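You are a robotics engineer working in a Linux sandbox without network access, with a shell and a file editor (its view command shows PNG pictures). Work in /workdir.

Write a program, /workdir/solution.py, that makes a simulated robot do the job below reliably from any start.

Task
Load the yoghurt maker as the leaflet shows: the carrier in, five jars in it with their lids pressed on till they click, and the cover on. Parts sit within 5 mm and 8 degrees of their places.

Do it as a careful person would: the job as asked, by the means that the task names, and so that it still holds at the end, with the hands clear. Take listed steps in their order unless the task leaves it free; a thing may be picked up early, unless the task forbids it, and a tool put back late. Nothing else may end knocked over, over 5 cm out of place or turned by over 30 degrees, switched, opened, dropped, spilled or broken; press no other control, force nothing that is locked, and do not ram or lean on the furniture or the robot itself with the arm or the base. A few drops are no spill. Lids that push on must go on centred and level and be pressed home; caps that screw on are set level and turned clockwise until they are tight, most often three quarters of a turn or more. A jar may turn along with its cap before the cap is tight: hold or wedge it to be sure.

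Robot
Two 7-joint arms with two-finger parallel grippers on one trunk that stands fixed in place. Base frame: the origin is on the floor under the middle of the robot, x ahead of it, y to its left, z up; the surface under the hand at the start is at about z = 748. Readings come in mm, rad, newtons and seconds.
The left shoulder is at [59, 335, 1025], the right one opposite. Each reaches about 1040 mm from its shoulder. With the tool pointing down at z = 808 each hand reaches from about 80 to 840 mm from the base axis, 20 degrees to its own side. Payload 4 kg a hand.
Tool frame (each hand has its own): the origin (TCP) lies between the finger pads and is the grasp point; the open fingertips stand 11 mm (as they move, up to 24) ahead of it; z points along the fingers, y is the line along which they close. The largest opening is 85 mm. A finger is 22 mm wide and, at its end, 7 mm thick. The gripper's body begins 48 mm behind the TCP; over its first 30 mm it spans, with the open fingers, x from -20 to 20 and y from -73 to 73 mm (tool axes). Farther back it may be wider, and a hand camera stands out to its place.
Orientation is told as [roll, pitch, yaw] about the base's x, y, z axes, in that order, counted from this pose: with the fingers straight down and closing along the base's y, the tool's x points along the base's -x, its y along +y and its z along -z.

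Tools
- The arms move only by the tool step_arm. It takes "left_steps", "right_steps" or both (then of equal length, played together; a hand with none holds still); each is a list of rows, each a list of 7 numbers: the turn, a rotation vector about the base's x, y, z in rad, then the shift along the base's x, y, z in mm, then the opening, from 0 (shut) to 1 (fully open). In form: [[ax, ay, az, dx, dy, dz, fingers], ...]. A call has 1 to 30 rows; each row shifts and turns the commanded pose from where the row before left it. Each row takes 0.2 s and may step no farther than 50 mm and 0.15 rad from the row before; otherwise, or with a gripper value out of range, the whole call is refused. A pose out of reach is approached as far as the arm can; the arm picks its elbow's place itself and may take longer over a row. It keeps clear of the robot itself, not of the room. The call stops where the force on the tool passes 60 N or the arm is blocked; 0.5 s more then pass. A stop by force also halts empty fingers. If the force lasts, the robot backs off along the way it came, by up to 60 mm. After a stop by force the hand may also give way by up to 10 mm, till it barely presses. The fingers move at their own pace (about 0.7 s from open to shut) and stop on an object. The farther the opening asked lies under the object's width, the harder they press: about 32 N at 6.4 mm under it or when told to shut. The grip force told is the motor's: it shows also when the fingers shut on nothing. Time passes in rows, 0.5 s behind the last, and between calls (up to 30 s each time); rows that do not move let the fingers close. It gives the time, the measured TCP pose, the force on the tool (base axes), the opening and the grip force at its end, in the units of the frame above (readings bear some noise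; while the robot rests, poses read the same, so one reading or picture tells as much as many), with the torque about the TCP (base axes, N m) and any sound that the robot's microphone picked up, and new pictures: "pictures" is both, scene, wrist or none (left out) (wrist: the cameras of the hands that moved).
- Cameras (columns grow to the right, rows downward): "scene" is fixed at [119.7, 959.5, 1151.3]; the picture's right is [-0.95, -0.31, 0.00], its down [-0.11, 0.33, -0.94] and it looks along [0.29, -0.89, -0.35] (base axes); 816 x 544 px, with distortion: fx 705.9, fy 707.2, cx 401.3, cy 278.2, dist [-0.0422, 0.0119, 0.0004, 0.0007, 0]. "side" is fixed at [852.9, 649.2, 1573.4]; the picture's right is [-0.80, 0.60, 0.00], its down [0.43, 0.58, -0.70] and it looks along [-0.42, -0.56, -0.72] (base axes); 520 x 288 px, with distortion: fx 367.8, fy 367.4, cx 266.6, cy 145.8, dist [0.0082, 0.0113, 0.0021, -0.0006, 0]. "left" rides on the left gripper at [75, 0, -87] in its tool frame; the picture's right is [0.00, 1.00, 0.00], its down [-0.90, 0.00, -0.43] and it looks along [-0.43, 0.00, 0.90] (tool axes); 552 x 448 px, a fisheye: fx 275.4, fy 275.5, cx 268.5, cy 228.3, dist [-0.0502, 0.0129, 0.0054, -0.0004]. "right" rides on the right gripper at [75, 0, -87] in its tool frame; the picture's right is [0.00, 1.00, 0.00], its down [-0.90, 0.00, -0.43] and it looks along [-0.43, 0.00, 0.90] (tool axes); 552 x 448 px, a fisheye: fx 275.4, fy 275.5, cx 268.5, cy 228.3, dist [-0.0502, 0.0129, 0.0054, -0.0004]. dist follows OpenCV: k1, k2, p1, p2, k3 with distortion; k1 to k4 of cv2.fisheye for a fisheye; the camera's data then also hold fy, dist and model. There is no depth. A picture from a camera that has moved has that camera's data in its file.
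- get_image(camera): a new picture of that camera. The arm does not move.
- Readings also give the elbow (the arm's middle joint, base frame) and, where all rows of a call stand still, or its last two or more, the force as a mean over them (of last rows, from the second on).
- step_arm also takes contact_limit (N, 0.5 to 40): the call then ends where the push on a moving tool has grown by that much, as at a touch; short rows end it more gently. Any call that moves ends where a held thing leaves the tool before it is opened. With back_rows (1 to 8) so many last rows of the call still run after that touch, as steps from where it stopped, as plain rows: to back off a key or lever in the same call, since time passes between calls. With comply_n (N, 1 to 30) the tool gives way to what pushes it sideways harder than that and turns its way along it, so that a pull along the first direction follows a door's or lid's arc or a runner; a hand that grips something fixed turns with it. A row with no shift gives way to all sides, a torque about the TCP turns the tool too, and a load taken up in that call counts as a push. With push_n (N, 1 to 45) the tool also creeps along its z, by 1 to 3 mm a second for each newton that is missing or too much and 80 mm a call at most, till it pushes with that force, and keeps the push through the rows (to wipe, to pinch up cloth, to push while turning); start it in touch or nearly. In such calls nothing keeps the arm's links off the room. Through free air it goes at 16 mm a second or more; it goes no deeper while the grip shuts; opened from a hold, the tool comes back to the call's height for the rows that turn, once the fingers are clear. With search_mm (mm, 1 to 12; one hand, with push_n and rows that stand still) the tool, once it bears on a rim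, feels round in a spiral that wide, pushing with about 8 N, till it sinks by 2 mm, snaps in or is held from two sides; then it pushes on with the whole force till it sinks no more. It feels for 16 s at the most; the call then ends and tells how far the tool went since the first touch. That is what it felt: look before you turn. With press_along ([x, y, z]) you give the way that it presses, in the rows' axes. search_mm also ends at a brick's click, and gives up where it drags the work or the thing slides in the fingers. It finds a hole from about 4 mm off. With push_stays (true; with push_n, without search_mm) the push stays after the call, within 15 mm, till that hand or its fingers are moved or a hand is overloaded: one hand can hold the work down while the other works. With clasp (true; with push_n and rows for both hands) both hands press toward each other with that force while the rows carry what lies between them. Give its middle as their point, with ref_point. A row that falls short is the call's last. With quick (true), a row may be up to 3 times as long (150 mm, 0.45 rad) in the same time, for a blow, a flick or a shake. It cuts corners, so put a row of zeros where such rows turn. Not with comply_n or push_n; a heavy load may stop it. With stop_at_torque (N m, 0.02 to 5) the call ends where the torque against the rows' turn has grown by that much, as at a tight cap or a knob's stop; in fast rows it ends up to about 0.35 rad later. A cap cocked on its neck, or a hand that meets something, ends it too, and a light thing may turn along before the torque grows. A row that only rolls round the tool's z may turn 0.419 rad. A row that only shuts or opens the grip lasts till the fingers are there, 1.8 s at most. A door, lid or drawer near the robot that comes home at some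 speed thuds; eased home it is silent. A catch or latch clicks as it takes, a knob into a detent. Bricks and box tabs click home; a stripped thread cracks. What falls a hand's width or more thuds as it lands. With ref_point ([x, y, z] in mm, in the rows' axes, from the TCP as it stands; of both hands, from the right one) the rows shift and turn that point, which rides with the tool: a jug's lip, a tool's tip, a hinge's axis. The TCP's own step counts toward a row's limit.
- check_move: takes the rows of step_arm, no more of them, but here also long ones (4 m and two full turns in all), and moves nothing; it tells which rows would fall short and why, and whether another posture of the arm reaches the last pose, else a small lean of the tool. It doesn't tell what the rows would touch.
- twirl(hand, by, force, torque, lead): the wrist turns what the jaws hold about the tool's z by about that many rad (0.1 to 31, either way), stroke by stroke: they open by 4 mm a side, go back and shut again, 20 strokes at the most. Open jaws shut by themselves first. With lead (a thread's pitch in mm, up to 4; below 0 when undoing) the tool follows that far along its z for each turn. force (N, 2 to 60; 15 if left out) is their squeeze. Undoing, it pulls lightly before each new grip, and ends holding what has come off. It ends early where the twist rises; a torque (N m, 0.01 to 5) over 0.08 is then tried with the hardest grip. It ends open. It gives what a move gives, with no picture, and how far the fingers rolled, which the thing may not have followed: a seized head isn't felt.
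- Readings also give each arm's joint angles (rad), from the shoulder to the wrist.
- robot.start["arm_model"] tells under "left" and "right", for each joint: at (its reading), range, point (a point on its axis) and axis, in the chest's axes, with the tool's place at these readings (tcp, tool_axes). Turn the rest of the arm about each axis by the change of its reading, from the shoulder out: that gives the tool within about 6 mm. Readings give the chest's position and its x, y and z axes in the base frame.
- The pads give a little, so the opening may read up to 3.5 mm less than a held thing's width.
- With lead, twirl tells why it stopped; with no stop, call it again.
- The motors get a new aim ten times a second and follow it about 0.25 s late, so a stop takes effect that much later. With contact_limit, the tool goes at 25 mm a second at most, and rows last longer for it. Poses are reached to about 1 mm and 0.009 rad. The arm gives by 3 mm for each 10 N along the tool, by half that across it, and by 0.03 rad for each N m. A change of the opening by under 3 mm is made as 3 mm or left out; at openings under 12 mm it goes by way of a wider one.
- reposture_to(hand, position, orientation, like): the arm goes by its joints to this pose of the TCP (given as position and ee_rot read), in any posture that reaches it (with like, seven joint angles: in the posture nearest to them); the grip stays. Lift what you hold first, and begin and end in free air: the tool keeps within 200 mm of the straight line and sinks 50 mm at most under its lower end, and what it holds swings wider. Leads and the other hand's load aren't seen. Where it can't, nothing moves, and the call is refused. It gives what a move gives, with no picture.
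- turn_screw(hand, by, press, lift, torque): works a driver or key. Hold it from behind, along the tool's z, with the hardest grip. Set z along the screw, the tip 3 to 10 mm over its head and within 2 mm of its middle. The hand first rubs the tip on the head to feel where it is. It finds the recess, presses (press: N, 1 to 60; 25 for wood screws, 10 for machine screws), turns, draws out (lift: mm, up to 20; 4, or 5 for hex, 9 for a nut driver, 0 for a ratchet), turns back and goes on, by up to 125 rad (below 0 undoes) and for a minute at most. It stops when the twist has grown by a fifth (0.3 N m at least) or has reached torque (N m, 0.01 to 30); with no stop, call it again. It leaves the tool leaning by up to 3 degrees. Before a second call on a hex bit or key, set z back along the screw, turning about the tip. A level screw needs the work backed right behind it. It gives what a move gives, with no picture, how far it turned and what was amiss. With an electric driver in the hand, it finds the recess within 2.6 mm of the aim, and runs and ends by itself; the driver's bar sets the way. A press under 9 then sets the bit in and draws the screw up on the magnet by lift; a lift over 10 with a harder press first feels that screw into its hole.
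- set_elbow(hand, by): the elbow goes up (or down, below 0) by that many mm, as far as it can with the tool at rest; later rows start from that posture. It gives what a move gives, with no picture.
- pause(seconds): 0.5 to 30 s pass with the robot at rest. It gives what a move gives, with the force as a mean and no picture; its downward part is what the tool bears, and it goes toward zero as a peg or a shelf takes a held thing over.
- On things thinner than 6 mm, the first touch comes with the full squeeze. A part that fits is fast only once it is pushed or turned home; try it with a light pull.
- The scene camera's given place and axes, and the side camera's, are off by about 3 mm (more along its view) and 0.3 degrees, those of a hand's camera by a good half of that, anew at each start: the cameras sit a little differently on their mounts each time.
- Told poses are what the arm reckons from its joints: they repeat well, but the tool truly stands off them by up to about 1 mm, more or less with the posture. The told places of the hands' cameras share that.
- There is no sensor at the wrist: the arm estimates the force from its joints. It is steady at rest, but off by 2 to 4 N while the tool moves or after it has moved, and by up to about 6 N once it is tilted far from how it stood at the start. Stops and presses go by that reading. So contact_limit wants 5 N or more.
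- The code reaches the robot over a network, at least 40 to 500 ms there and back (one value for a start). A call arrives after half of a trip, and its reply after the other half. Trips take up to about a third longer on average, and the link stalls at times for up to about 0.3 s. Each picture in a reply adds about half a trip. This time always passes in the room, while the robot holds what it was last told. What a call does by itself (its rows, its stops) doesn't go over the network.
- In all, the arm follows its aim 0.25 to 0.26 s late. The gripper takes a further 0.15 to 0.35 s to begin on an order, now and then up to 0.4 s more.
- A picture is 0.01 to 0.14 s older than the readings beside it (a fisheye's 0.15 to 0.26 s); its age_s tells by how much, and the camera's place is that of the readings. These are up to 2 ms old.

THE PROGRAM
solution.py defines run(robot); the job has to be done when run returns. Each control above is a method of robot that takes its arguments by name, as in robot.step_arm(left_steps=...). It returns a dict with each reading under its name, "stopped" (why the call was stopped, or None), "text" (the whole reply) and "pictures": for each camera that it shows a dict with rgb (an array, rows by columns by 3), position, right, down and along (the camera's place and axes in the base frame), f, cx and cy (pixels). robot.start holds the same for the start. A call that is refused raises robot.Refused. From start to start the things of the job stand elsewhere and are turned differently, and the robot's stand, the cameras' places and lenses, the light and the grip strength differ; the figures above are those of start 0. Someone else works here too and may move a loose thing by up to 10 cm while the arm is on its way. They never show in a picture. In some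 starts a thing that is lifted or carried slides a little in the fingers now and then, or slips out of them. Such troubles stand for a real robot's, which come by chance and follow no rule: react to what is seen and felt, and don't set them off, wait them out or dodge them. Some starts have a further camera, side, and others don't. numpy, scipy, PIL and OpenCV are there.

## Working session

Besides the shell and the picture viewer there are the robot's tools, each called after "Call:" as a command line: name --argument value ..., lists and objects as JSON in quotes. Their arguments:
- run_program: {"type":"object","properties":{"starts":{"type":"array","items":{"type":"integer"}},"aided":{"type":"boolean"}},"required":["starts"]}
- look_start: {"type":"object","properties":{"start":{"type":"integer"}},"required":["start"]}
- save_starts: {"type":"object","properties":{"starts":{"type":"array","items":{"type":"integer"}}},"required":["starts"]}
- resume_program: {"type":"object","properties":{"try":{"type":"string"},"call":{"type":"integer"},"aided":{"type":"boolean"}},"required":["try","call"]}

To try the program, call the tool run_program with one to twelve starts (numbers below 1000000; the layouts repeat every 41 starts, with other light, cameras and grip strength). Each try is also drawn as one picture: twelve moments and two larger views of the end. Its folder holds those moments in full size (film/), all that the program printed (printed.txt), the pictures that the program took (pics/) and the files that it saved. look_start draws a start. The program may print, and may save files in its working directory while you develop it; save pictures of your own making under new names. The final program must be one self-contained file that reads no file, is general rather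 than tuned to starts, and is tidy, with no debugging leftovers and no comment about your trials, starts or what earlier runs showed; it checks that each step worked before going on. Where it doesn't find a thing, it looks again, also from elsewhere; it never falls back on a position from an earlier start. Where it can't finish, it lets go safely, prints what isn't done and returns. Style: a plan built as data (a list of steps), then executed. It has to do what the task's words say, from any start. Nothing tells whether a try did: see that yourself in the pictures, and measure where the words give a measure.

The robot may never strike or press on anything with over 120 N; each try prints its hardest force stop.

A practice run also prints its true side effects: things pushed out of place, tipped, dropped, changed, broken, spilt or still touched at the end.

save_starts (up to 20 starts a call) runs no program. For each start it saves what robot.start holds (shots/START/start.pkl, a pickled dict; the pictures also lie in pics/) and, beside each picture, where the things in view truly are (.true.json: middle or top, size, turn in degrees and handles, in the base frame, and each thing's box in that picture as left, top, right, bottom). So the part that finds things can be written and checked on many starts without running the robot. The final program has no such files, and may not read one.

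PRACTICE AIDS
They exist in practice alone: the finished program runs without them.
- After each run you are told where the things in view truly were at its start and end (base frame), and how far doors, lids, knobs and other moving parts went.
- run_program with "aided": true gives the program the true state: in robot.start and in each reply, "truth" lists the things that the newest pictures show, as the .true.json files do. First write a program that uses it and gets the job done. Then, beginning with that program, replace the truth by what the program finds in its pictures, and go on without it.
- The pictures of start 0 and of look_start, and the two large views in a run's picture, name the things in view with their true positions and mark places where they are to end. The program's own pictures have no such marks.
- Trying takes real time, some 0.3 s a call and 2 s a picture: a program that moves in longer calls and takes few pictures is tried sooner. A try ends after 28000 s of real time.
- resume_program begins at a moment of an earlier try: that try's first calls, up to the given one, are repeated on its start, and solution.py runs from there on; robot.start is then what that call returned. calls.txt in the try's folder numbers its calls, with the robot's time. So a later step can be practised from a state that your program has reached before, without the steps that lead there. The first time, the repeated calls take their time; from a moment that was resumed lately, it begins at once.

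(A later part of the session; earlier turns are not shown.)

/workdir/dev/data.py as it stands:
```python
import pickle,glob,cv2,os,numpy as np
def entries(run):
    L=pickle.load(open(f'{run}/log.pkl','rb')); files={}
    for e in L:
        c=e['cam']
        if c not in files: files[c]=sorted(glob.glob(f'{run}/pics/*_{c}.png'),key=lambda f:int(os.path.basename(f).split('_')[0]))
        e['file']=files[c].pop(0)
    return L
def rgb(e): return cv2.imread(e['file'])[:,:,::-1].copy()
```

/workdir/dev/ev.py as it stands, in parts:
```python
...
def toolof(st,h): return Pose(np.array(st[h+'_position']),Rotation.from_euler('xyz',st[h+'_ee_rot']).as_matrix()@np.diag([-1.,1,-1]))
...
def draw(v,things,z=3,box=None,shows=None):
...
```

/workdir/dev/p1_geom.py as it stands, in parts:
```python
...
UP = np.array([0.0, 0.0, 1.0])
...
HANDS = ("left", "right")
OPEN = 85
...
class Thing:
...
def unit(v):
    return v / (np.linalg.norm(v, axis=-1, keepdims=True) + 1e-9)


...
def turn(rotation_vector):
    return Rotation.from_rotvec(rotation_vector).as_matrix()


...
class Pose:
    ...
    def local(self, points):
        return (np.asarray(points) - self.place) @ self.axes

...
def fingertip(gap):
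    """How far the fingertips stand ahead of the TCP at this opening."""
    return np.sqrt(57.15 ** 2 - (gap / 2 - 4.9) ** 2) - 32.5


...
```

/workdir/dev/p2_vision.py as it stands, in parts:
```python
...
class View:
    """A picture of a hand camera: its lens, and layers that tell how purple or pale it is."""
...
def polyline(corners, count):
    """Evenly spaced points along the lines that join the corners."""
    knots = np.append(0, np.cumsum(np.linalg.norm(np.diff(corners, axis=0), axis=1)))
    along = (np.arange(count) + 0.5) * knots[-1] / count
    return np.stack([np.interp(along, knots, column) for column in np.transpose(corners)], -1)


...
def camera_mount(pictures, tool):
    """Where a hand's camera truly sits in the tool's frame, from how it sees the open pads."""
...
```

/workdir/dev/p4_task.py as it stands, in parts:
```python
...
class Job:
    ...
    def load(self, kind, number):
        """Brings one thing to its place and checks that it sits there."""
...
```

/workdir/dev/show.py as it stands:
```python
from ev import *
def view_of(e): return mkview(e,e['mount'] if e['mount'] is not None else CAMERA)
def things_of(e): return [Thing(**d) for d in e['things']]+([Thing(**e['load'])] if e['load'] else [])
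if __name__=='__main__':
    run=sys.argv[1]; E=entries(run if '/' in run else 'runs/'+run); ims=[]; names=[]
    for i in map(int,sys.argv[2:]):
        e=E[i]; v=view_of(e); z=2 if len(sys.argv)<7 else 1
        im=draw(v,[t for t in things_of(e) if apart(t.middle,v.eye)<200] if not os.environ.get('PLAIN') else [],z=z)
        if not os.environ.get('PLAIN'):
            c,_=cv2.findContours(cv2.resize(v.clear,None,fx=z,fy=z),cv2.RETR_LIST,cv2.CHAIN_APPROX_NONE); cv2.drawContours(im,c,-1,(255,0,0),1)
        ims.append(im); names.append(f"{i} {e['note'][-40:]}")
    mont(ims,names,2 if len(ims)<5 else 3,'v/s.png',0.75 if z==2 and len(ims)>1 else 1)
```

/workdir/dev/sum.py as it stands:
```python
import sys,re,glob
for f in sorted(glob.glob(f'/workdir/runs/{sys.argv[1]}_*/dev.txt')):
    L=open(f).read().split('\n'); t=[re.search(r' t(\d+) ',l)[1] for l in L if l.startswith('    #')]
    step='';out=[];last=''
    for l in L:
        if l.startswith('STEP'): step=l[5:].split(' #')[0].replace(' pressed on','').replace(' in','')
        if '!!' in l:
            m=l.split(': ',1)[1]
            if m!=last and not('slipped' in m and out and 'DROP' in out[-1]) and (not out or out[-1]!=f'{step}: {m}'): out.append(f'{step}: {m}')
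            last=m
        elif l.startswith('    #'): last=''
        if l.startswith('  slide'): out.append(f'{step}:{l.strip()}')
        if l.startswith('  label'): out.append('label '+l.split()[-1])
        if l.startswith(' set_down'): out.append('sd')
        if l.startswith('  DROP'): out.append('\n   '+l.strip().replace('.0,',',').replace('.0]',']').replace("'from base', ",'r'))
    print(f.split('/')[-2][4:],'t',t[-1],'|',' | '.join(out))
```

Call:
run_program --starts '[78,115,80,60,25,26,27,28,29,30,9,79]' --aided true

```text
start 78: the program ran to its end; ended at 771 s after 427 calls; force stops 0; side effects: none; picture: runs/016_start78/film.png
truly, at the start (base frame, mm): yoghurt maker base middle [696.0, -20.0, 789.0], turned -91.0 degrees; jar carrier middle [679.0, -291.0, 785.0], turned -9.0 degrees; yoghurt jar middle [484.0, 367.0, 794.0], turned 92.0 degrees; yoghurt jar middle [493.0, 287.0, 794.0], turned 21.0 degrees; yoghurt jar middle [527.0, 189.0, 794.0], turned -91.0 degrees; yoghurt jar middle [538.0, 101.0, 794.0], turned 124.0 degrees; yoghurt jar middle [525.0, 23.0, 794.0], turned -91.0 degrees; maker cover middle [699.0, 276.0, 801.0], turned -100.0 degrees; yoghurt lid middle [523.0, -59.0, 767.0], turned -91.0 degrees; yoghurt lid middle [467.0, -391.0, 767.0], turned 46.0 degrees; yoghurt lid middle [521.0, -225.0, 767.0], turned -91.0 degrees; yoghurt lid middle [520.0, -308.0, 767.0], turned -91.0 degrees; yoghurt lid middle [529.0, -531.0, 755.0], turned 174.0 degrees; bamboo board middle [646.0, -19.0, 754.0], turned -91.0 degrees
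truly, at the end (base frame, mm): yoghurt maker base middle [696.0, -20.0, 789.0], turned -91.0 degrees; jar carrier middle [695.0, -19.0, 827.0], turned -18.0 degrees; yoghurt jar middle [631.0, -19.0, 816.0], turned 56.0 degrees; yoghurt jar middle [676.0, -80.0, 816.0], turned 31.0 degrees; yoghurt jar middle [744.0, 17.0, 816.0], turned -140.0 degrees; yoghurt jar middle [745.0, -57.0, 816.0], turned 111.0 degrees; yoghurt jar middle [677.0, 40.0, 816.0], turned -115.0 degrees; maker cover middle [696.0, -19.0, 851.0], turned -113.0 degrees; yoghurt lid middle [677.0, 40.0, 848.0], turned -115.0 degrees; yoghurt lid middle [631.0, -19.0, 848.0], turned 79.0 degrees; yoghurt lid middle [744.0, 17.0, 848.0], turned -67.0 degrees; yoghurt lid middle [745.0, -57.0, 848.0], turned 5.0 degrees; yoghurt lid middle [676.0, -80.0, 848.0], turned 179.0 degrees
jar 2 in: it slipped out of the fingers

start 115: the program ran to its end; ended at 1305 s after 635 calls; force stops 0; side effects: none; picture: runs/016_start115/film.png
truly, at the start (base frame, mm): yoghurt maker base middle [599.0, 64.0, 789.0], turned -89.0 degrees; jar carrier middle [607.0, -191.0, 785.0], turned -89.0 degrees; yoghurt jar middle [451.0, 547.0, 775.0], turned 174.0 degrees; yoghurt jar middle [381.0, 341.0, 794.0], turned 164.0 degrees; yoghurt jar middle [425.0, 268.0, 794.0], turned -89.0 degrees; yoghurt jar middle [426.0, 185.0, 794.0], turned -89.0 degrees; yoghurt jar middle [427.0, 102.0, 794.0], turned -89.0 degrees; maker cover middle [597.0, 329.0, 801.0], turned -89.0 degrees; yoghurt lid middle [411.0, 28.0, 767.0], turned -10.0 degrees; yoghurt lid middle [429.0, -63.0, 767.0], turned -89.0 degrees; yoghurt lid middle [430.0, -146.0, 767.0], turned -89.0 degrees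; yoghurt lid middle [404.0, -301.0, 767.0], turned -34.0 degrees; yoghurt lid middle [507.0, -338.0, 767.0], turned 98.0 degrees; bamboo board middle [549.0, 63.0, 754.0], turned -89.0 degrees
truly, at the end (base frame, mm): yoghurt maker base middle [600.0, 64.0, 789.0], turned -89.0 degrees; jar carrier middle [600.0, 64.0, 827.0], turned -92.0 degrees; yoghurt jar middle [537.0, 65.0, 816.0], turned 46.0 degrees; yoghurt jar middle [577.0, 6.0, 816.0], turned -114.0 degrees; yoghurt jar middle [651.0, 26.0, 816.0], turned -78.0 degrees; yoghurt jar middle [651.0, 98.0, 816.0], turned 18.0 degrees; yoghurt jar middle [584.0, 124.0, 816.0], turned -151.0 degrees; maker cover middle [600.0, 64.0, 851.0], turned -117.0 degrees; yoghurt lid middle [651.0, 98.0, 848.0], turned 61.0 degrees; yoghurt lid middle [584.0, 124.0, 848.0], turned -78.0 degrees; yoghurt lid middle [651.0, 26.0, 848.0], turned -139.0 degrees; yoghurt lid middle [578.0, 6.0, 849.0], turned -131.0 degrees; yoghurt lid middle [537.0, 65.0, 848.0], turned 145.0 degrees
carrier in: the carrier is not where it was
carrier in: the carrier is not where it was
carrier in: the carrier is not where it was
carrier in: the carrier is not where it was
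carrier in: the carrier is not where it was
lid 5 pressed on: the lid is not where it was

start 80: the program ran to its end; ended at 1249 s after 654 calls; force stops 0; side effects: none; picture: runs/016_start80/film.png
truly, at the start (base frame, mm): yoghurt maker base middle [544.0, 5.0, 789.0], turned -90.0 degrees; jar carrier middle [545.0, -262.0, 785.0], turned 173.0 degrees; yoghurt jar middle [337.0, 488.0, 774.0], turned 5.0 degrees; yoghurt jar middle [329.0, 329.0, 794.0], turned -54.0 degrees; yoghurt jar middle [373.0, 212.0, 794.0], turned -90.0 degrees; yoghurt jar middle [373.0, 129.0, 794.0], turned -90.0 degrees; yoghurt jar middle [330.0, 39.0, 794.0], turned 15.0 degrees; maker cover middle [546.0, 270.0, 801.0], turned -90.0 degrees; yoghurt lid middle [372.0, -36.0, 767.0], turned -90.0 degrees; yoghurt lid middle [329.0, -208.0, 767.0], turned 84.0 degrees; yoghurt lid middle [408.0, -474.0, 755.0], turned 93.0 degrees; yoghurt lid middle [371.0, -285.0, 767.0], turned -90.0 degrees; yoghurt lid middle [323.0, -372.0, 767.0], turned 72.0 degrees; bamboo board middle [494.0, 5.0, 754.0], turned -90.0 degrees; yoghurt maker leaflet middle [799.0, -17.0, 881.0], turned -89.0 degrees
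truly, at the end (base frame, mm): yoghurt maker base middle [544.0, 5.0, 789.0], turned -90.0 degrees; jar carrier middle [543.0, 5.0, 827.0], turned -160.0 degrees; yoghurt jar middle [522.0, 63.0, 816.0], turned -25.0 degrees; yoghurt jar middle [126.0, 152.0, 72.0], turned -166.0 degrees; yoghurt jar middle [595.0, -31.0, 816.0], turned -42.0 degrees; yoghurt jar middle [591.0, 43.0, 816.0], turned -114.0 degrees; yoghurt jar middle [526.0, -54.0, 816.0], turned -10.0 degrees; maker cover middle [479.0, 303.0, 801.0], turned -91.0 degrees; yoghurt lid middle [372.0, -36.0, 767.0], turned -90.0 degrees; yoghurt lid middle [329.0, -208.0, 767.0], turned 84.0 degrees; yoghurt lid middle [408.0, -474.0, 755.0], turned 93.0 degrees; yoghurt lid middle [371.0, -285.0, 767.0], turned -90.0 degrees; yoghurt lid middle [323.0, -372.0, 767.0], turned 72.0 degrees
jar 3 in: the jar is not where it was
jar 3 in: the jar is not where it was
jar 3 in: the jar is not where it was
jar 3 in: the jar is not where it was
jar 3 in: the jar is not where it was
jar 5 in: no jar is in sight
jar 5 in: no jar is in sight
jar 5 in: the jar is not where it was
jar 5 in: the jar is not where it was
jar 5 in: no jar is in sight
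jar 5 in: no jar is in sight
Not done: jar 5 in; lid 1 pressed on; lid 2 pressed on; lid 3 pressed on; lid 4 pressed on; lid 5 pressed on; cover on; hands clear

start 60: the program ran to its end; ended at 906 s after 476 calls; force stops 0; side effects: none; picture: runs/016_start60/film.png
truly, at the start (base frame, mm): yoghurt maker base middle [745.0, 137.0, 789.0], turned -90.0 degrees; jar carrier middle [749.0, -118.0, 785.0], turned -90.0 degrees; yoghurt jar middle [558.0, 618.0, 774.0], turned -179.0 degrees; yoghurt jar middle [573.0, 426.0, 794.0], turned -90.0 degrees; yoghurt jar middle [538.0, 351.0, 794.0], turned 113.0 degrees; yoghurt jar middle [533.0, 272.0, 794.0], turned -178.0 degrees; yoghurt jar middle [573.0, 177.0, 794.0], turned -90.0 degrees; maker cover middle [745.0, 402.0, 801.0], turned -90.0 degrees; yoghurt lid middle [573.0, 95.0, 767.0], turned -90.0 degrees; yoghurt lid middle [526.0, -69.0, 767.0], turned 172.0 degrees; yoghurt lid middle [526.0, -321.0, 755.0], turned 113.0 degrees; yoghurt lid middle [597.0, -201.0, 767.0], turned -29.0 degrees; yoghurt lid middle [613.0, -313.0, 755.0], turned 75.0 degrees; bamboo board middle [695.0, 137.0, 754.0], turned -90.0 degrees
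truly, at the end (base frame, mm): yoghurt maker base middle [745.0, 137.0, 789.0], turned -90.0 degrees; jar carrier middle [746.0, 137.0, 827.0], turned -93.0 degrees; yoghurt jar middle [685.0, 141.0, 816.0], turned -49.0 degrees; yoghurt jar middle [797.0, 173.0, 816.0], turned -116.0 degrees; yoghurt jar middle [728.0, 198.0, 816.0], turned 99.0 degrees; yoghurt jar middle [724.0, 79.0, 816.0], turned -155.0 degrees; yoghurt jar middle [793.0, 97.0, 816.0], turned -93.0 degrees; maker cover middle [744.0, 136.0, 851.0], turned -105.0 degrees; yoghurt lid middle [793.0, 97.0, 848.0], turned -80.0 degrees; yoghurt lid middle [685.0, 141.0, 848.0], turned 122.0 degrees; yoghurt lid middle [728.0, 198.0, 848.0], turned 147.0 degrees; yoghurt lid middle [797.0, 173.0, 848.0], turned -8.0 degrees; yoghurt lid middle [724.0, 79.0, 848.0], turned 85.0 degrees

start 25: the program ran to its end; ended at 954 s after 425 calls; force stops 0; side effects: none; picture: runs/016_start25/film.png
truly, at the start (base frame, mm): yoghurt maker base middle [693.0, 185.0, 789.0], turned -91.0 degrees; jar carrier middle [695.0, -70.0, 785.0], turned -91.0 degrees; yoghurt jar middle [561.0, 636.0, 787.0], turned -35.0 degrees; yoghurt jar middle [524.0, 476.0, 794.0], turned -91.0 degrees; yoghurt jar middle [523.0, 393.0, 794.0], turned -91.0 degrees; yoghurt jar middle [522.0, 310.0, 794.0], turned -91.0 degrees; yoghurt jar middle [522.0, 227.0, 794.0], turned -91.0 degrees; maker cover middle [696.0, 450.0, 801.0], turned -91.0 degrees; yoghurt lid middle [496.0, 149.0, 767.0], turned -105.0 degrees; yoghurt lid middle [530.0, 61.0, 767.0], turned 158.0 degrees; yoghurt lid middle [519.0, -21.0, 767.0], turned -91.0 degrees; yoghurt lid middle [536.0, -100.0, 767.0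], turned -25.0 degrees; yoghurt lid middle [614.0, -231.0, 767.0], turned 149.0 degrees; bamboo board middle [643.0, 186.0, 754.0], turned -91.0 degrees
truly, at the end (base frame, mm): yoghurt maker base middle [693.0, 185.0, 789.0], turned -91.0 degrees; jar carrier middle [693.0, 187.0, 827.0], turned -90.0 degrees; yoghurt jar middle [631.0, 186.0, 816.0], turned -73.0 degrees; yoghurt jar middle [743.0, 223.0, 816.0], turned -90.0 degrees; yoghurt jar middle [674.0, 247.0, 816.0], turned -139.0 degrees; yoghurt jar middle [675.0, 128.0, 816.0], turned -90.0 degrees; yoghurt jar middle [742.0, 149.0, 816.0], turned -103.0 degrees; maker cover middle [693.0, 185.0, 851.0], turned -115.0 degrees; yoghurt lid middle [674.0, 247.0, 848.0], turned 172.0 degrees; yoghurt lid middle [743.0, 223.0, 848.0], turned -110.0 degrees; yoghurt lid middle [742.0, 149.0, 848.0], turned -7.0 degrees; yoghurt lid middle [675.0, 128.0, 848.0], turned 10.0 degrees; yoghurt lid middle [631.0, 186.0, 848.0], turned -164.0 degrees
jar 1 in: the jar is not where it was

start 26: the program ran to its end; ended at 755 s after 396 calls; force stops 0; side effects: none; picture: runs/016_start26/film.png
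truly, at the start (base frame, mm): yoghurt maker base middle [605.0, 37.0, 789.0], turned -92.0 degrees; jar carrier middle [610.0, -279.0, 785.0], turned 0.0 degrees; yoghurt jar middle [432.0, 419.0, 794.0], turned -14.0 degrees; yoghurt jar middle [432.0, 338.0, 794.0], turned 23.0 degrees; yoghurt jar middle [422.0, 218.0, 794.0], turned -89.0 degrees; yoghurt jar middle [423.0, 135.0, 794.0], turned -89.0 degrees; yoghurt jar middle [424.0, 52.0, 794.0], turned -89.0 degrees; maker cover middle [593.0, 279.0, 801.0], turned -89.0 degrees; yoghurt lid middle [394.0, -31.0, 767.0], turned 145.0 degrees; yoghurt lid middle [427.0, -113.0, 767.0], turned -89.0 degrees; yoghurt lid middle [399.0, -189.0, 767.0], turned 87.0 degrees; yoghurt lid middle [429.0, -279.0, 767.0], turned -89.0 degrees; yoghurt lid middle [402.0, -448.0, 755.0], turned -39.0 degrees; bamboo board middle [547.0, 13.0, 754.0], turned -89.0 degrees
truly, at the end (base frame, mm): yoghurt maker base middle [605.0, 37.0, 789.0], turned -92.0 degrees; jar carrier middle [605.0, 37.0, 827.0], turned 53.0 degrees; yoghurt jar middle [656.0, -1.0, 816.0], turned -147.0 degrees; yoghurt jar middle [543.0, 38.0, 816.0], turned -39.0 degrees; yoghurt jar middle [588.0, 95.0, 816.0], turned -79.0 degrees; yoghurt jar middle [656.0, 71.0, 816.0], turned 17.0 degrees; yoghurt jar middle [585.0, -22.0, 816.0], turned -80.0 degrees; maker cover middle [604.0, 37.0, 851.0], turned -103.0 degrees; yoghurt lid middle [588.0, 95.0, 849.0], turned 85.0 degrees; yoghurt lid middle [585.0, -22.0, 848.0], turned -103.0 degrees; yoghurt lid middle [656.0, 71.0, 848.0], turned 97.0 degrees; yoghurt lid middle [656.0, -1.0, 848.0], turned -103.0 degrees; yoghurt lid middle [543.0, 38.0, 848.0], turned 6.0 degrees
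lid 3 pressed on: the lid is not where it was

start 27: the program ran to its end; ended at 721 s after 391 calls; force stops 0; side effects: none; picture: runs/016_start27/film.png
truly, at the start (base frame, mm): yoghurt maker base middle [583.0, 74.0, 789.0], turned -91.0 degrees; jar carrier middle [592.0, -284.0, 785.0], turned 21.0 degrees; yoghurt jar middle [389.0, 385.0, 794.0], turned 60.0 degrees; yoghurt jar middle [433.0, 551.0, 782.0], turned -73.0 degrees; yoghurt jar middle [414.0, 283.0, 794.0], turned -91.0 degrees; yoghurt jar middle [424.0, 205.0, 794.0], turned -20.0 degrees; yoghurt jar middle [411.0, 117.0, 794.0], turned -91.0 degrees; maker cover middle [587.0, 339.0, 801.0], turned -91.0 degrees; yoghurt lid middle [363.0, 28.0, 767.0], turned -131.0 degrees; yoghurt lid middle [491.0, -101.0, 767.0], turned 28.0 degrees; yoghurt lid middle [372.0, -128.0, 767.0], turned -67.0 degrees; yoghurt lid middle [406.0, -214.0, 767.0], turned -91.0 degrees; yoghurt lid middle [379.0, -371.0, 755.0], turned -157.0 degrees; bamboo board middle [533.0, 75.0, 754.0], turned -91.0 degrees
truly, at the end (base frame, mm): yoghurt maker base middle [583.0, 74.0, 789.0], turned -91.0 degrees; jar carrier middle [583.0, 74.0, 827.0], turned 55.0 degrees; yoghurt jar middle [519.0, 73.0, 816.0], turned -24.0 degrees; yoghurt jar middle [633.0, 112.0, 816.0], turned -110.0 degrees; yoghurt jar middle [564.0, 134.0, 816.0], turned -79.0 degrees; yoghurt jar middle [563.0, 15.0, 816.0], turned -19.0 degrees; yoghurt jar middle [635.0, 39.0, 816.0], turned -81.0 degrees; maker cover middle [583.0, 75.0, 851.0], turned -115.0 degrees; yoghurt lid middle [564.0, 134.0, 848.0], turned 136.0 degrees; yoghurt lid middle [563.0, 15.0, 848.0], turned 111.0 degrees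; yoghurt lid middle [635.0, 39.0, 848.0], turned -109.0 degrees; yoghurt lid middle [633.0, 112.0, 849.0], turned -7.0 degrees; yoghurt lid middle [519.0, 73.0, 849.0], turned 28.0 degrees

start 28: the program ran to its end; ended at 844 s after 451 calls; force stops 0; side effects: none; picture: runs/016_start28/film.png
truly, at the start (base frame, mm): yoghurt maker base middle [736.0, -27.0, 789.0], turned -89.0 degrees; jar carrier middle [747.0, -282.0, 785.0], turned -89.0 degrees; yoghurt jar middle [514.0, 424.0, 782.0], turned 38.0 degrees; yoghurt jar middle [628.0, 445.0, 774.0], turned 176.0 degrees; yoghurt jar middle [536.0, 178.0, 794.0], turned -77.0 degrees; yoghurt jar middle [567.0, 270.0, 794.0], turned -175.0 degrees; yoghurt jar middle [563.0, 9.0, 794.0], turned -89.0 degrees; maker cover middle [729.0, 238.0, 801.0], turned -89.0 degrees; yoghurt lid middle [565.0, -73.0, 767.0], turned -89.0 degrees; yoghurt lid middle [567.0, -156.0, 767.0], turned -89.0 degrees; yoghurt lid middle [569.0, -239.0, 767.0], turned -89.0 degrees; yoghurt lid middle [689.0, -442.0, 767.0], turned -74.0 degrees; yoghurt lid middle [531.0, -354.0, 767.0], turned 28.0 degrees; bamboo board middle [686.0, -28.0, 754.0], turned -89.0 degrees
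truly, at the end (base frame, mm): yoghurt maker base middle [736.0, -27.0, 789.0], turned -89.0 degrees; jar carrier middle [736.0, -28.0, 827.0], turned -88.0 degrees; yoghurt jar middle [714.0, 30.0, 816.0], turned 28.0 degrees; yoghurt jar middle [675.0, -29.0, 816.0], turned -65.0 degrees; yoghurt jar middle [787.0, -64.0, 816.0], turned -135.0 degrees; yoghurt jar middle [784.0, 11.0, 816.0], turned 175.0 degrees; yoghurt jar middle [719.0, -89.0, 816.0], turned -63.0 degrees; maker cover middle [736.0, -27.0, 851.0], turned -111.0 degrees; yoghurt lid middle [719.0, -89.0, 848.0], turned -75.0 degrees; yoghurt lid middle [784.0, 11.0, 848.0], turned -97.0 degrees; yoghurt lid middle [787.0, -64.0, 848.0], turned -98.0 degrees; yoghurt lid middle [714.0, 30.0, 848.0], turned -48.0 degrees; yoghurt lid middle [675.0, -29.0, 848.0], turned 139.0 degrees

start 29: the program ran to its end; ended at 845 s after 464 calls; force stops 0; side effects: none; picture: runs/016_start29/film.png
truly, at the start (base frame, mm): yoghurt maker base middle [736.0, 8.0, 789.0], turned -91.0 degrees; jar carrier middle [738.0, -247.0, 785.0], turned -91.0 degrees; yoghurt jar middle [547.0, 457.0, 788.0], turned -134.0 degrees; yoghurt jar middle [591.0, 368.0, 794.0], turned 179.0 degrees; yoghurt jar middle [646.0, 459.0, 787.0], turned -84.0 degrees; yoghurt jar middle [537.0, 175.0, 794.0], turned -6.0 degrees; yoghurt jar middle [565.0, 50.0, 794.0], turned -91.0 degrees; maker cover middle [753.0, 256.0, 801.0], turned 6.0 degrees; yoghurt lid middle [564.0, -32.0, 767.0], turned -91.0 degrees; yoghurt lid middle [563.0, -115.0, 767.0], turned -91.0 degrees; yoghurt lid middle [526.0, -235.0, 767.0], turned 99.0 degrees; yoghurt lid middle [564.0, -327.0, 767.0],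 turned -146.0 degrees; yoghurt lid middle [612.0, -436.0, 762.0], turned 111.0 degrees; bamboo board middle [686.0, 9.0, 754.0], turned -91.0 degrees
truly, at the end (base frame, mm): yoghurt maker base middle [736.0, 8.0, 789.0], turned -91.0 degrees; jar carrier middle [735.0, 10.0, 827.0], turned -91.0 degrees; yoghurt jar middle [674.0, 11.0, 816.0], turned -87.0 degrees; yoghurt jar middle [715.0, -50.0, 816.0], turned 166.0 degrees; yoghurt jar middle [716.0, 70.0, 816.0], turned 49.0 degrees; yoghurt jar middle [784.0, 46.0, 816.0], turned -18.0 degrees; yoghurt jar middle [785.0, -29.0, 816.0], turned -78.0 degrees; maker cover middle [736.0, 8.0, 851.0], turned -16.0 degrees; yoghurt lid middle [785.0, -29.0, 848.0], turned -78.0 degrees; yoghurt lid middle [715.0, -50.0, 848.0], turned -127.0 degrees; yoghurt lid middle [716.0, 70.0, 848.0], turned 75.0 degrees; yoghurt lid middle [784.0, 46.0, 848.0], turned -122.0 degrees; yoghurt lid middle [674.0, 11.0, 848.0], turned 105.0 degrees
jar 4 in: the jar is not where it was

start 30: the program ran to its end; ended at 752 s after 390 calls; force stops 0; side effects: none; picture: runs/016_start30/film.png
truly, at the start (base frame, mm): yoghurt maker base middle [539.0, 161.0, 789.0], turned -90.0 degrees; jar carrier middle [538.0, -195.0, 785.0], turned 1.0 degrees; yoghurt jar middle [415.0, 607.0, 788.0], turned 15.0 degrees; yoghurt jar middle [356.0, 497.0, 794.0], turned -78.0 degrees; yoghurt jar middle [369.0, 368.0, 794.0], turned -90.0 degrees; yoghurt jar middle [368.0, 285.0, 794.0], turned -90.0 degrees; yoghurt jar middle [368.0, 202.0, 794.0], turned -90.0 degrees; maker cover middle [541.0, 426.0, 801.0], turned -90.0 degrees; yoghurt lid middle [331.0, -185.0, 767.0], turned 23.0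 degrees; yoghurt lid middle [319.0, 35.0, 767.0], turned 29.0 degrees; yoghurt lid middle [357.0, -65.0, 767.0], turned -81.0 degrees; yoghurt lid middle [387.0, -326.0, 755.0], turned 96.0 degrees; yoghurt lid middle [491.0, 1.0, 767.0], turned 149.0 degrees; bamboo board middle [489.0, 161.0, 754.0], turned -90.0 degrees
truly, at the end (base frame, mm): yoghurt maker base middle [539.0, 161.0, 789.0], turned -90.0 degrees; jar carrier middle [540.0, 162.0, 827.0], turned 54.0 degrees; yoghurt jar middle [478.0, 164.0, 816.0], turned -175.0 degrees; yoghurt jar middle [590.0, 126.0, 816.0], turned -81.0 degrees; yoghurt jar middle [521.0, 220.0, 816.0], turned -66.0 degrees; yoghurt jar middle [522.0, 102.0, 816.0], turned 58.0 degrees; yoghurt jar middle [590.0, 198.0, 816.0], turned -151.0 degrees; maker cover middle [539.0, 161.0, 851.0], turned -129.0 degrees; yoghurt lid middle [521.0, 101.0, 849.0], turned 143.0 degrees; yoghurt lid middle [478.0, 164.0, 848.0], turned -56.0 degrees; yoghurt lid middle [590.0, 198.0, 849.0], turned -93.0 degrees; yoghurt lid middle [521.0, 220.0, 848.0], turned 24.0 degrees; yoghurt lid middle [590.0, 126.0, 848.0], turned 160.0 degrees

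start 9: the program ran to its end; ended at 850 s after 452 calls; force stops 0; side effects: none; picture: runs/016_start9/film.png
truly, at the start (base frame, mm): yoghurt maker base middle [740.0, 90.0, 789.0], turned -90.0 degrees; jar carrier middle [759.0, -190.0, 785.0], turned -92.0 degrees; yoghurt jar middle [630.0, 569.0, 774.0], turned 3.0 degrees; yoghurt jar middle [574.0, 319.0, 794.0], turned 3.0 degrees; yoghurt jar middle [537.0, 552.0, 782.0], turned -76.0 degrees; yoghurt jar middle [590.0, 222.0, 794.0], turned 98.0 degrees; yoghurt jar middle [568.0, 130.0, 794.0], turned -90.0 degrees; maker cover middle [740.0, 355.0, 801.0], turned -90.0 degrees; yoghurt lid middle [568.0, 48.0, 767.0], turned -90.0 degrees; yoghurt lid middle [568.0, -35.0, 767.0], turned -90.0 degrees; yoghurt lid middle [568.0, -118.0, 767.0], turned -90.0 degrees; yoghurt lid middle [528.0, -281.0, 767.0], turned -96.0 degrees; yoghurt lid middle [628.0, -337.0, 765.0], turned 10.0 degrees; bamboo board middle [690.0, 90.0, 754.0], turned -90.0 degrees
truly, at the end (base frame, mm): yoghurt maker base middle [740.0, 90.0, 789.0], turned -90.0 degrees; jar carrier middle [739.0, 92.0, 827.0], turned -89.0 degrees; yoghurt jar middle [677.0, 90.0, 816.0], turned -100.0 degrees; yoghurt jar middle [721.0, 31.0, 816.0], turned 16.0 degrees; yoghurt jar middle [719.0, 152.0, 816.0], turned 164.0 degrees; yoghurt jar middle [788.0, 130.0, 816.0], turned 51.0 degrees; yoghurt jar middle [788.0, 55.0, 816.0], turned -101.0 degrees; maker cover middle [740.0, 91.0, 851.0], turned -113.0 degrees; yoghurt lid middle [721.0, 31.0, 848.0], turned -65.0 degrees; yoghurt lid middle [788.0, 130.0, 848.0], turned -100.0 degrees; yoghurt lid middle [788.0, 55.0, 848.0], turned -89.0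 degrees; yoghurt lid middle [719.0, 152.0, 848.0], turned -82.0 degrees; yoghurt lid middle [677.0, 90.0, 848.0], turned 84.0 degrees

start 79: the program ran to its end; ended at 888 s after 396 calls; force stops 0; side effects: none; picture: runs/016_start79/film.png
truly, at the start (base frame, mm): yoghurt maker base middle [651.0, -5.0, 789.0], turned -90.0 degrees; jar carrier middle [658.0, -260.0, 785.0], turned -90.0 degrees; yoghurt jar middle [541.0, 465.0, 774.0], turned 175.0 degrees; yoghurt jar middle [492.0, 292.0, 794.0], turned 21.0 degrees; yoghurt jar middle [477.0, 200.0, 794.0], turned -90.0 degrees; yoghurt jar middle [478.0, 117.0, 794.0], turned -90.0 degrees; yoghurt jar middle [478.0, 34.0, 794.0], turned -90.0 degrees; maker cover middle [648.0, 260.0, 801.0], turned -90.0 degrees; yoghurt lid middle [479.0, -48.0, 767.0], turned -90.0 degrees; yoghurt lid middle [480.0, -131.0, 767.0], turned -90.0 degrees; yoghurt lid middle [565.0, -422.0, 767.0], turned -163.0 degrees; yoghurt lid middle [481.0, -297.0, 767.0], turned -90.0 degrees; yoghurt lid middle [473.0, -394.0, 767.0], turned -53.0 degrees; bamboo board middle [601.0, -5.0, 754.0], turned -90.0 degrees
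truly, at the end (base frame, mm): yoghurt maker base middle [651.0, -5.0, 789.0], turned -90.0 degrees; jar carrier middle [651.0, -3.0, 827.0], turned -90.0 degrees; yoghurt jar middle [590.0, -3.0, 816.0], turned -91.0 degrees; yoghurt jar middle [633.0, -62.0, 816.0], turned 57.0 degrees; yoghurt jar middle [701.0, 33.0, 816.0], turned -126.0 degrees; yoghurt jar middle [701.0, -40.0, 816.0], turned -103.0 degrees; yoghurt jar middle [631.0, 57.0, 816.0], turned -125.0 degrees; maker cover middle [651.0, -5.0, 851.0], turned -100.0 degrees; yoghurt lid middle [701.0, -40.0, 848.0], turned -66.0 degrees; yoghurt lid middle [631.0, 57.0, 848.0], turned -101.0 degrees; yoghurt lid middle [590.0, -3.0, 848.0], turned 174.0 degrees; yoghurt lid middle [633.0, -62.0, 848.0], turned 19.0 degrees; yoghurt lid middle [701.0, 33.0, 848.0], turned -53.0 degrees
```

```bash
cd /workdir && python3 dev/sum.py 016 | cut -c1-200; echo; grep -v "    #" runs/016_start115/dev.txt | grep "carrier\|STEP" | head -14 | cut -c1-140; echo;  grep -v "    #\|stock [lcb]" runs/016_start80/dev.txt | grep -A32 "STEP jar 3" | head -44 | cut -c1-130
```

```text
start115 t 1304 | label -2.0 | carrier: the carrier is not where it was | sd | sd | lid 5: the lid is not where it was | cover on:slide 6.8
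start25 t 953 | label 1.0 | jar 1: the jar is not where it was | sd | sd
start26 t 755 | label 0.0 | lid 3: the lid is not where it was | sd
start27 t 721 | label 1.0 | sd | sd
start28 t 844 | label 1.0 | sd | sd | sd | sd
start29 t 845 | label 1.0 | jar 4: the jar is not where it was | sd | sd | sd
start30 t 752 | label 0.0 | sd | sd
start60 t 906 | label -2.0 | sd | sd | sd | sd | sd
start78 t 771 | label 1.0 | jar 2: it slipped out of the fingers | sd | sd
start79 t 888 | label 0.0 | sd | sd
start80 t 1249 | label 0.0 | sd | jar 3: the jar is not where it was | sd | sd | jar 5: the jar is not where it was
start9 t 850 | label 1.0 | sd | sd | sd | sd

STEP find the things #0
  stock carrier [609 -190 760] s0.65 err [2.1 0.6 0.0] tilt 0/0 yaw -0.4
STEP carrier in #21
 take carrier right lean 18 take 25 give 23 merit 14.6 from [609 -190 760] to [603 66 802]
  fit confirm<take carrier pic14 s0.91 moved [1.3 0.0 -8.6] err [3.4 0.6 -8.6] tilt 0/0 yaw -0.3
  fit confirm<take carrier pic15 s0.92 moved [-0.8 0.4 -8.2] err [2.6 1.0 -8.2] tilt 0/0 yaw -0.3
  !! take: the carrier is not where it was
  stock carrier [609 -190 760] s0.64 err [2.1 0.7 0.0] tilt 0/0 yaw -0.2
STEP carrier in #52
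 take carrier right lean 18 take 37 give 35 merit 14.6 from [609 -190 760] to [602 66 802]
  fit confirm<take carrier pic25 s0.92 moved [0.7 1.0 -8.0] err [2.9 1.7 -8.0] tilt 0/0 yaw -0.3
  fit confirm<take carrier pic26 s0.91 moved [-0.5 -0.1 -8.0] err [2.4 1.6 -8.0] tilt 0/0 yaw -0.4
  !! take: the carrier is not where it was
  stock carrier [609 -190 760] s0.64 err [2.2 0.7 0.0] tilt 0/0 yaw -0.4

STEP jar 3 in #90
  examined jar [0.00 0.00 1.00] err [-0.4 0.3 0.0] tilt 0/0
 take jar left lean 18 take 96 give -84 merit 2.9 from [329 329 760] to [376 308 760]
  fit confirm<take jar pic28 s0.67 moved [0.3 -1.2 0.0] err [-0.1 -0.8 0.0] tilt 0/0
  fit confirm<take jar pic29 s0.61 moved [0.7 0.8 0.0] err [0.6 -0.1 0.0] tilt 0/0
 set_down
  let go at [375.0 308.3 817.1]
  fit confirm<load carrier pic30 s0.71 moved [1.2 0.3 -0.3] err [0.9 1.6 -0.3] tilt 0/0 yaw 0.8
 take jar left lean 18 take -84 give -120 merit 8.5 from [375 308 760] to [526 -54 782]
  fit confirm<take jar pic31 s0.03 moved [-4.3 -2.9 0.0] err [33.6 -182.6 20.0] tilt 0/90
  !! take: the jar is not where it was
 recover
 free_hands
  stock jar [341 456 775] s0.72 err [0.0 1.8 1.0] tilt 90/90
  stock jar [329 41 760] s0.65 err [-0.8 1.9 0.0] tilt 0/0
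  stock jar [591 44 782] s0.00 err [0.3 0.9 0.0] tilt 0/0
  stock jar [595 -30 782] s0.00 err [-0.2 0.8 0.0] tilt 0/0
  stock jar [341 456 775] s0.76 err [0.0 1.8 1.0] tilt 90/90
  stock jar [329 41 760] s0.68 err [-1.4 1.8 0.0] tilt 0/0
  stock jar [591 44 782] s0.00 err [0.3 0.9 0.0] tilt 0/0
  stock jar [595 -30 782] s0.00 err [-0.2 0.8 0.0] tilt 0/0
STEP jar 3 in #161
  !! examine: the jar is not where it was
 recover
 free_hands
  stock jar [473 5 793] s0.47 err [-107.7 -39.2 9.7] tilt 18/0
  stock jar [341 455 775] s0.74 err [-0.1 1.1 1.0] tilt 90/90
  stock jar [329 40 760] s0.65 err [-0.9 1.2 0.0] tilt 0/0
  stock jar [591 44 782] s0.00 err [0.3 0.9 0.0] tilt 0/0
  stock jar [595 -30 782] s0.00 err [-0.2 0.8 0.0] tilt 0/0
STEP jar 3 in #188
  !! examine: the jar is not where it was
 recover
 free_hands
  stock jar [341 456 775] s0.72 err [-0.4 1.3 1.0] tilt 90/90
  stock jar [329 41 760] s0.65 err [-0.9 1.8 0.0] tilt 0/0
  stock jar [591 44 782] s0.00 err [0.3 0.9 0.0] tilt 0/0
  stock jar [595 -30 782] s0.00 err [-0.2 0.8 0.0] tilt 0/0
  stock jar [340 456 775] s0.74 err [-0.0 1.5 1.0] tilt 90/90
  stock jar [328 41 760] s0.70 err [-1.6 1.7 0.0] tilt 0/0
  stock jar [591 44 782] s0.00 err [0.3 0.9 0.0] tilt 0/0
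  stock jar [595 -30 782] s0.00 err [-0.2 0.8 0.0] tilt 0/0
STEP jar 3 in #237
  !! examine: the jar is not where it was
```

```bash
cd /workdir && grep -A22 "from \[329 329" runs/016_start80/dev.txt | sed 's/{.contact_limit.: /L/' | cut -c1-190; PLAIN=0 python3 - <<'EOF'
import sys; sys.path.insert(0,'dev')
from show import *
E=entries('runs/016_start115')
print([ (i,e['mount'].round(1).tolist(), toolof(e['state'],e['cam']).local(e['pic']['position']).round(1).tolist()) for i,e in enumerate(E) if 'take' in e['note'] and i<70][::2])
EOF
python3 dev/show.py 016_start115 14 15
```

```text
 take jar left lean 18 take 96 give -84 merit 2.9 from [329 329 760] to [376 308 760]
    #99 t202 step l n12  [328.3 328.9 902.4] F[-1 -0 -0] gap 84.9 q[0.6 0.2 0.3 2.2 0.3 0.9 -2.2]  
  fit confirm<take jar pic28 s0.67 moved [0.3 -1.2 0.0] err [-0.1 -0.8 0.0] tilt 0/0
    #101 t204 step l n1  [328.2 329.2 902.3] F[-1 -1 -0] gap 70.1 q[0.6 0.2 0.3 2.2 0.3 0.9 -2.2]  
    #102 t205 step l n2  [329.4 327.2 902.7] F[-1 -0 0] gap 70.1 q[0.6 0.2 0.3 2.2 0.3 0.8 -2.2]  
    #103 t209 step l n17 L10} [329.3 327.3 821.2] F[-1 1 1] gap 70.1 q[0.6 0.4 0.3 2.3 0.3 0.5 -2.2]  
  fit confirm<take jar pic29 s0.61 moved [0.7 0.8 0.0] err [0.6 -0.1 0.0] tilt 0/0
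    #105 t210 step l n2  [329.7 328.4 820.4] F[-1 1 1] gap 70.1 q[0.6 0.4 0.3 2.3 0.3 0.5 -2.2]  
    #106 t212 step l n1  [329.5 328.2 820.7] F[-1 1 1] gap 53.6 q[0.6 0.4 0.3 2.3 0.3 0.5 -2.2]  
    #107 t214 step l n6  [329.3 327.9 946.0] F[1 -1 -2] gap 53.6 q[0.6 0.1 0.4 2.1 0.3 1.0 -2.1]  
 set_down
    #108 t219 step l n24  [375.8 309.2 945.7] F[-1 0 -1] gap 53.6 q[1.8 -0.7 1.5 2.1 0.5 1.0 0.9]  
    #109 t223 step l n22 L10} [375.5 309.2 877.7] F[-1 0 -1] gap 53.6 q[1.9 -0.8 1.7 2.2 0.7 0.8 0.9] stopped in row 16 (left hand): CONTACT 
    #110 t224 step l n8 L10} [375.2 309.4 877.6] F[-2 1 1] gap 53.6 q[1.9 -0.8 1.7 2.2 0.7 0.8 0.9] stopped in row 2 (left hand): CONTACT 
    #111 t226 step l n30 L7} [375.1 309.3 877.8] F[-2 0 -2] gap 53.6 q[1.9 -0.8 1.7 2.2 0.7 0.8 0.9] stopped in row 3 (left hand): CONTACT 
  let go at [375.0 308.3 817.1]
    #112 t227 step l n1  [375.3 309.4 877.8] F[-2 -0 0] gap 62.9 q[1.9 -0.8 1.7 2.2 0.7 0.8 0.9]  
    #113 t228 step l n2  [375.1 310.0 896.6] F[-1 0 0] gap 62.9 q[1.9 -0.8 1.6 2.2 0.6 0.9 0.9]  
    #114 t230 step l n5  [388.1 434.5 1040.1] F[-1 0 0] gap 62.9 q[1.6 -0.8 1.4 1.7 0.5 1.5 1.2]  
    #115 t236 repo l n0  [399.7 560.0 1040.2] F[-1 -1 0] gap 62.9 q[-0.6 0.3 -0.0 1.6 0.0 1.3 0.0]  thud
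    #116 t238 step l n1  [399.7 560.0 1040.1] F[-1 -1 -0] gap 85.2 q[-0.6 0.3 -0.0 1.6 0.0 1.3 0.0]  
    #117 t243 step l n23  [544.8 -14.3 890.3] F[-1 0 2] gap 85.2 q[0.1 0.9 -0.7 1.2 0.3 1.2 1.4]  
  fit confirm<load carrier pic30 s0.71 moved [1.2 0.3 -0.3] err [0.9 1.6 -0.3] tilt 0/0 yaw 0.8
[(14, [74.4, 0.6, -83.4], [75.2, -0.7, -86.8]), (25, [74.7, 0.5, -83.7], [75.2, -0.1, -86.4]), (36, [74.4, 0.5, -83.3], [75.0, 0.1, -86.8]), (57, [74.5, 0.6, -83.5], [75.4, -0.3, -87.1])]
```

View /workdir/v/s.png

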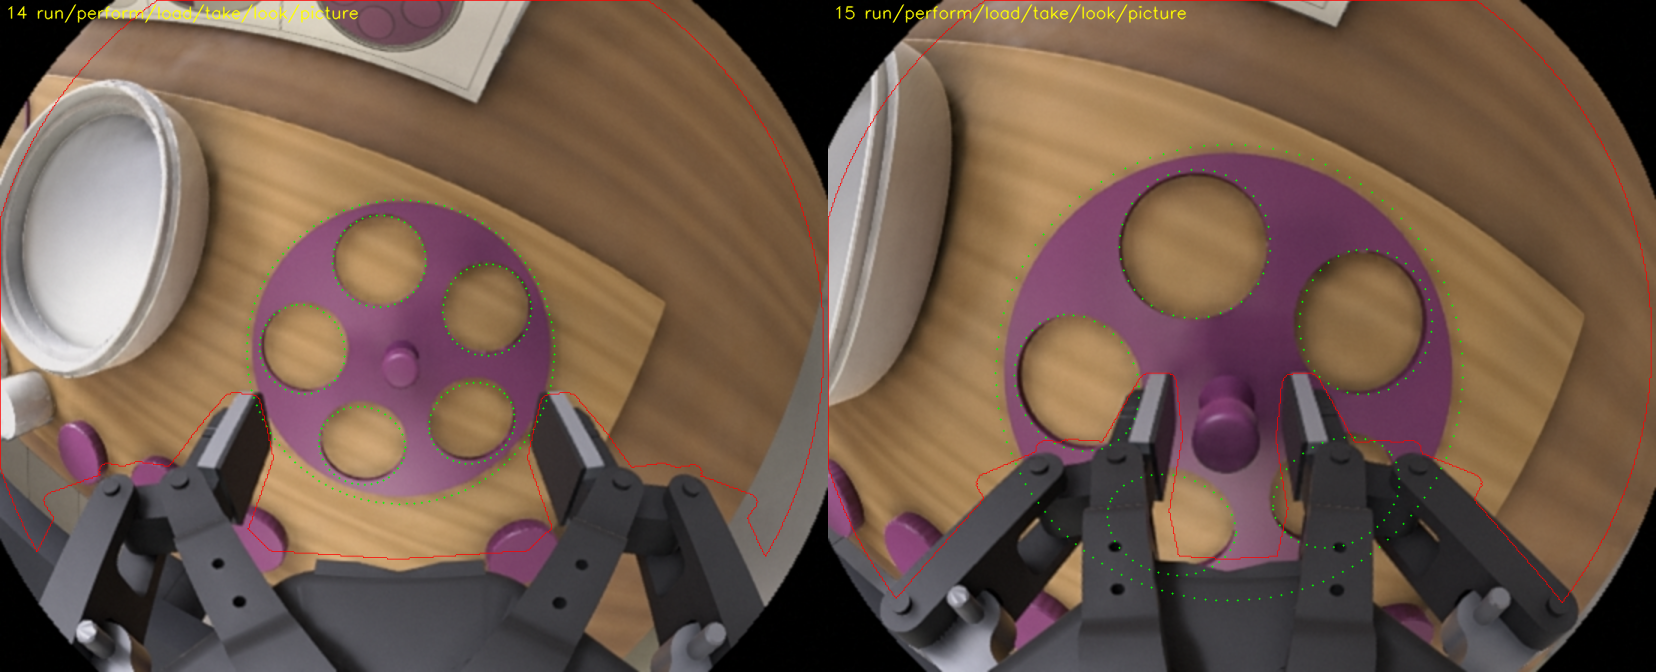

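```bash
cd /workdir && cat > dev/elb.py <<'EOF'
from ev import *
import re,glob
S=pickle.load(open('shots/0/start.pkl','rb')); chest=np.array(S['chest position'])
def fk(h,q):
    m=S['arm_model'][h]; P=np.array(m['point'],float); A=np.array(m['axis'],float)
    for i in range(6):
        Rm=turn(A[i]*(q[i]-m['at'][i])); P[i+1:]=(P[i+1:]-P[i])@Rm.T+P[i]; A[i+1:]=A[i+1:]@Rm.T
    return P+chest
def swivel(h,q):
    P=fk(h,q); u=unit(P[5]-P[1]); up=unit(UP-u[2]*u); out=np.cross(up,u)*(1 if h=='left' else -1); e=P[3]-P[1]
    return np.degrees(np.arctan2(e@out,e@up)),P[3],np.linalg.norm(P[5]-P[1])
if __name__=='__main__':
  print(np.round(S['arm_model']['left']['axis'][0],2)); A=[]
  for f in sorted(glob.glob(f'runs/{sys.argv[1]}_*/dev.txt')):
    bad=[]
    for l in open(f):
        m=re.match(r'    #(\d+) t\d+ (\w+) (\w) .*q\[([-\d. ]+)\]',l)
        if m:
            h='left' if m[3]=='l' else 'right'; q=np.array(m[4].split(),float); s,e,d=swivel(h,q); A.append((s,*e,d,m[2]=='repo'))
            if abs(s)>float(sys.argv[2]): bad.append((int(m[1]),m[3],round(s),e.round().astype(int).tolist(),round(d)))
    if bad: print(f.split('/')[1],len(bad),max(bad,key=lambda b:abs(b[2])))
  A=np.array(A); print(np.percentile(A[:,0],[0,.1,1,10,50,90,99,100]).round(),'rest',np.median(A[A[:,5]>0,0]).round(),'z',np.percentile(A[:,3],[0,1,50]).round())
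EOF
python3 dev/elb.py '01[1256]' 45; python3 - <<'EOF'
import sys; sys.path.insert(0,'/workdir/dev')
from elb import *
for q in ([.6,.1,.4,2.1,.3,1,-2.1],[1.8,-.7,1.5,2.1,.5,1,.9],[1.9,-.8,1.7,2.2,.7,.8,.9]): print(swivel('left',np.array(q)))
print(swivel('right',np.array([1.8,.7,1.2,2,2.2,-.4,-2.8])))
EOF
```

```text
[ 0.  0. -1.]
011_start0 6 (58, 'r', 48, [374, -242, 1291], 540)
011_start1 9 (183, 'l', -58, [95, -2, 1281], 412)
011_start10 21 (282, 'r', 94, [322, -620, 1183], 461)
011_start11 1 (402, 'r', 45, [42, -562, 1376], 488)
011_start2 7 (339, 'l', 55, [436, 180, 1143], 645)
011_start4 12 (181, 'l', -61, [131, -21, 1247], 496)
011_start5 2 (24, 'r', 64, [127, -620, 1323], 461)
011_start6 17 (265, 'l', 64, [39, 743, 1102], 403)
012_start13 13 (158, 'l', 61, [-1, 739, 1102], 343)
012_start15 4 (149, 'l', 56, [227, 610, 1291], 403)
012_start17 7 (190, 'l', 73, [37, 701, 1221], 432)
012_start18 4 (150, 'l', -48, [152, 38, 1314], 469)
012_start19 7 (187, 'l', -63, [325, 10, 1091], 381)
012_start21 4 (141, 'l', 51, [186, 600, 1323], 373)
012_start3 9 (379, 'l', 66, [225, 611, 1291], 432)
012_start40 10 (151, 'l', 97, [215, 669, 1220], 433)
015_start22 1 (278, 'r', 48, [171, -572, 1351], 488)
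015_start23 1 (114, 'r', 46, [88, -561, 1376], 432)
015_start24 1 (247, 'r', 45, [196, -560, 1351], 488)
015_start38 28 (352, 'r', -60, [96, 26, 1247], 469)
015_start39 7 (110, 'l', -54, [85, 55, 1343], 373)
015_start72 16 (157, 'l', 65, [81, 743, 1102], 373)
015_start73 12 (158, 'l', 61, [-1, 739, 1102], 343)
015_start74 1 (303, 'r', 47, [147, -582, 1351], 461)
015_start75 1 (252, 'r', 48, [171, -572, 1351], 488)
015_start76 7 (101, 'r', 52, [423, -186, 1182], 586)
015_start77 9 (103, 'r', 56, [407, -193, 1221], 645)
016_start115 7 (359, 'l', 51, [158, 611, 1323], 373)
016_start25 7 (314, 'l', -70, [23, -46, 1210], 382)
016_start26 1 (233, 'l', 52, [94, 594, 1351], 432)
016_start27 3 (225, 'r', -47, [31, -25, 1314], 382)
016_start28 7 (187, 'l', 65, [162, 731, 1102], 373)
016_start30 19 (169, 'r', 87, [468, -260, 1103], 586)
016_start60 7 (186, 'l', 65, [81, 743, 1102], 373)
016_start79 13 (158, 'l', 65, [122, 739, 1102], 373)
016_start80 8 (114, 'l', 63, [80, 627, 1323], 496)
016_start9 10 (189, 'l', 65, [122, 739, 1102], 373)
[-70. -60. -37.  -2.  14.  32.  49.  97.] rest 0.0 z [1061. 1217. 1348.]
(np.float64(-2.76744656934801), array([ 100.21849544,  309.57728574, 1443.35161508]), np.float64(379.08903182116126))
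(np.float64(50.60472071748445), array([ 131.65523894,  586.52662271, 1350.92982605]), np.float64(381.9442023516829))
(np.float64(50.971587889146065), array([ 168.23618532,  607.25720618, 1322.71084724]), np.float64(351.4467448179835))
(np.float64(-40.07631331742695), array([   6.77276187,  -59.57500202, 1342.91765215]), np.float64(411.3105368718632))
```

```bash
cd /workdir && cat > dev/t25.py <<'EOF'
from show import *
run=sys.argv[1]; E=entries('runs/'+run); ims=[]
for h in HANDS:
    S=[e for e in E if e['cam']==h and 'scan' in e['note']][:4]; tool=toolof(S[-1]['state'],h); pics=[dict(x['pic'],rgb=rgb(x)) for x in S]
    m=camera_mount(pics,tool); print(h,m.round(1),tool.local(pics[-1]['position']).round(1),S[-1]['state'][h+'_finger_gap'],pics[0]['f'],pics[0]['cx'],pics[0]['cy'])
    im=np.uint8(np.mean([p['rgb'] for p in pics],0)); v=View(dict(pics[-1],rgb=im),tool,OPEN,m); v.im=im
    half,tip=OPEN/2,fingertip(OPEN)
    face=polyline([(11,half,tip),(-11,half,tip),(-11,half,tip-30),(11,half+1.3,tip-30),(11,half+1.3,tip)],64)
    I=draw(v,[Thing('lid',tool.place)],z=5,shows=lambda t,e:[(tool.place+face*[1,s,1]@tool.axes.T,0,0) for s in(1,-1)])
    ims+= [I[245*5:365*5,115*5:195*5],I[245*5:365*5,345*5:425*5]]
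cv2.imwrite('v/s.png',np.hstack(ims)[...,::-1])
EOF
python3 dev/t25.py 016_start115
```

```text
left [ 73.7  -1.8 -84.2] [ 74.3  -0.2 -88.2] 85.2 275.4 268.5 228.3
right [ 74.4   0.6 -83.4] [ 75.4  -0.4 -86.7] 85.2 275.4 268.5 228.3
```

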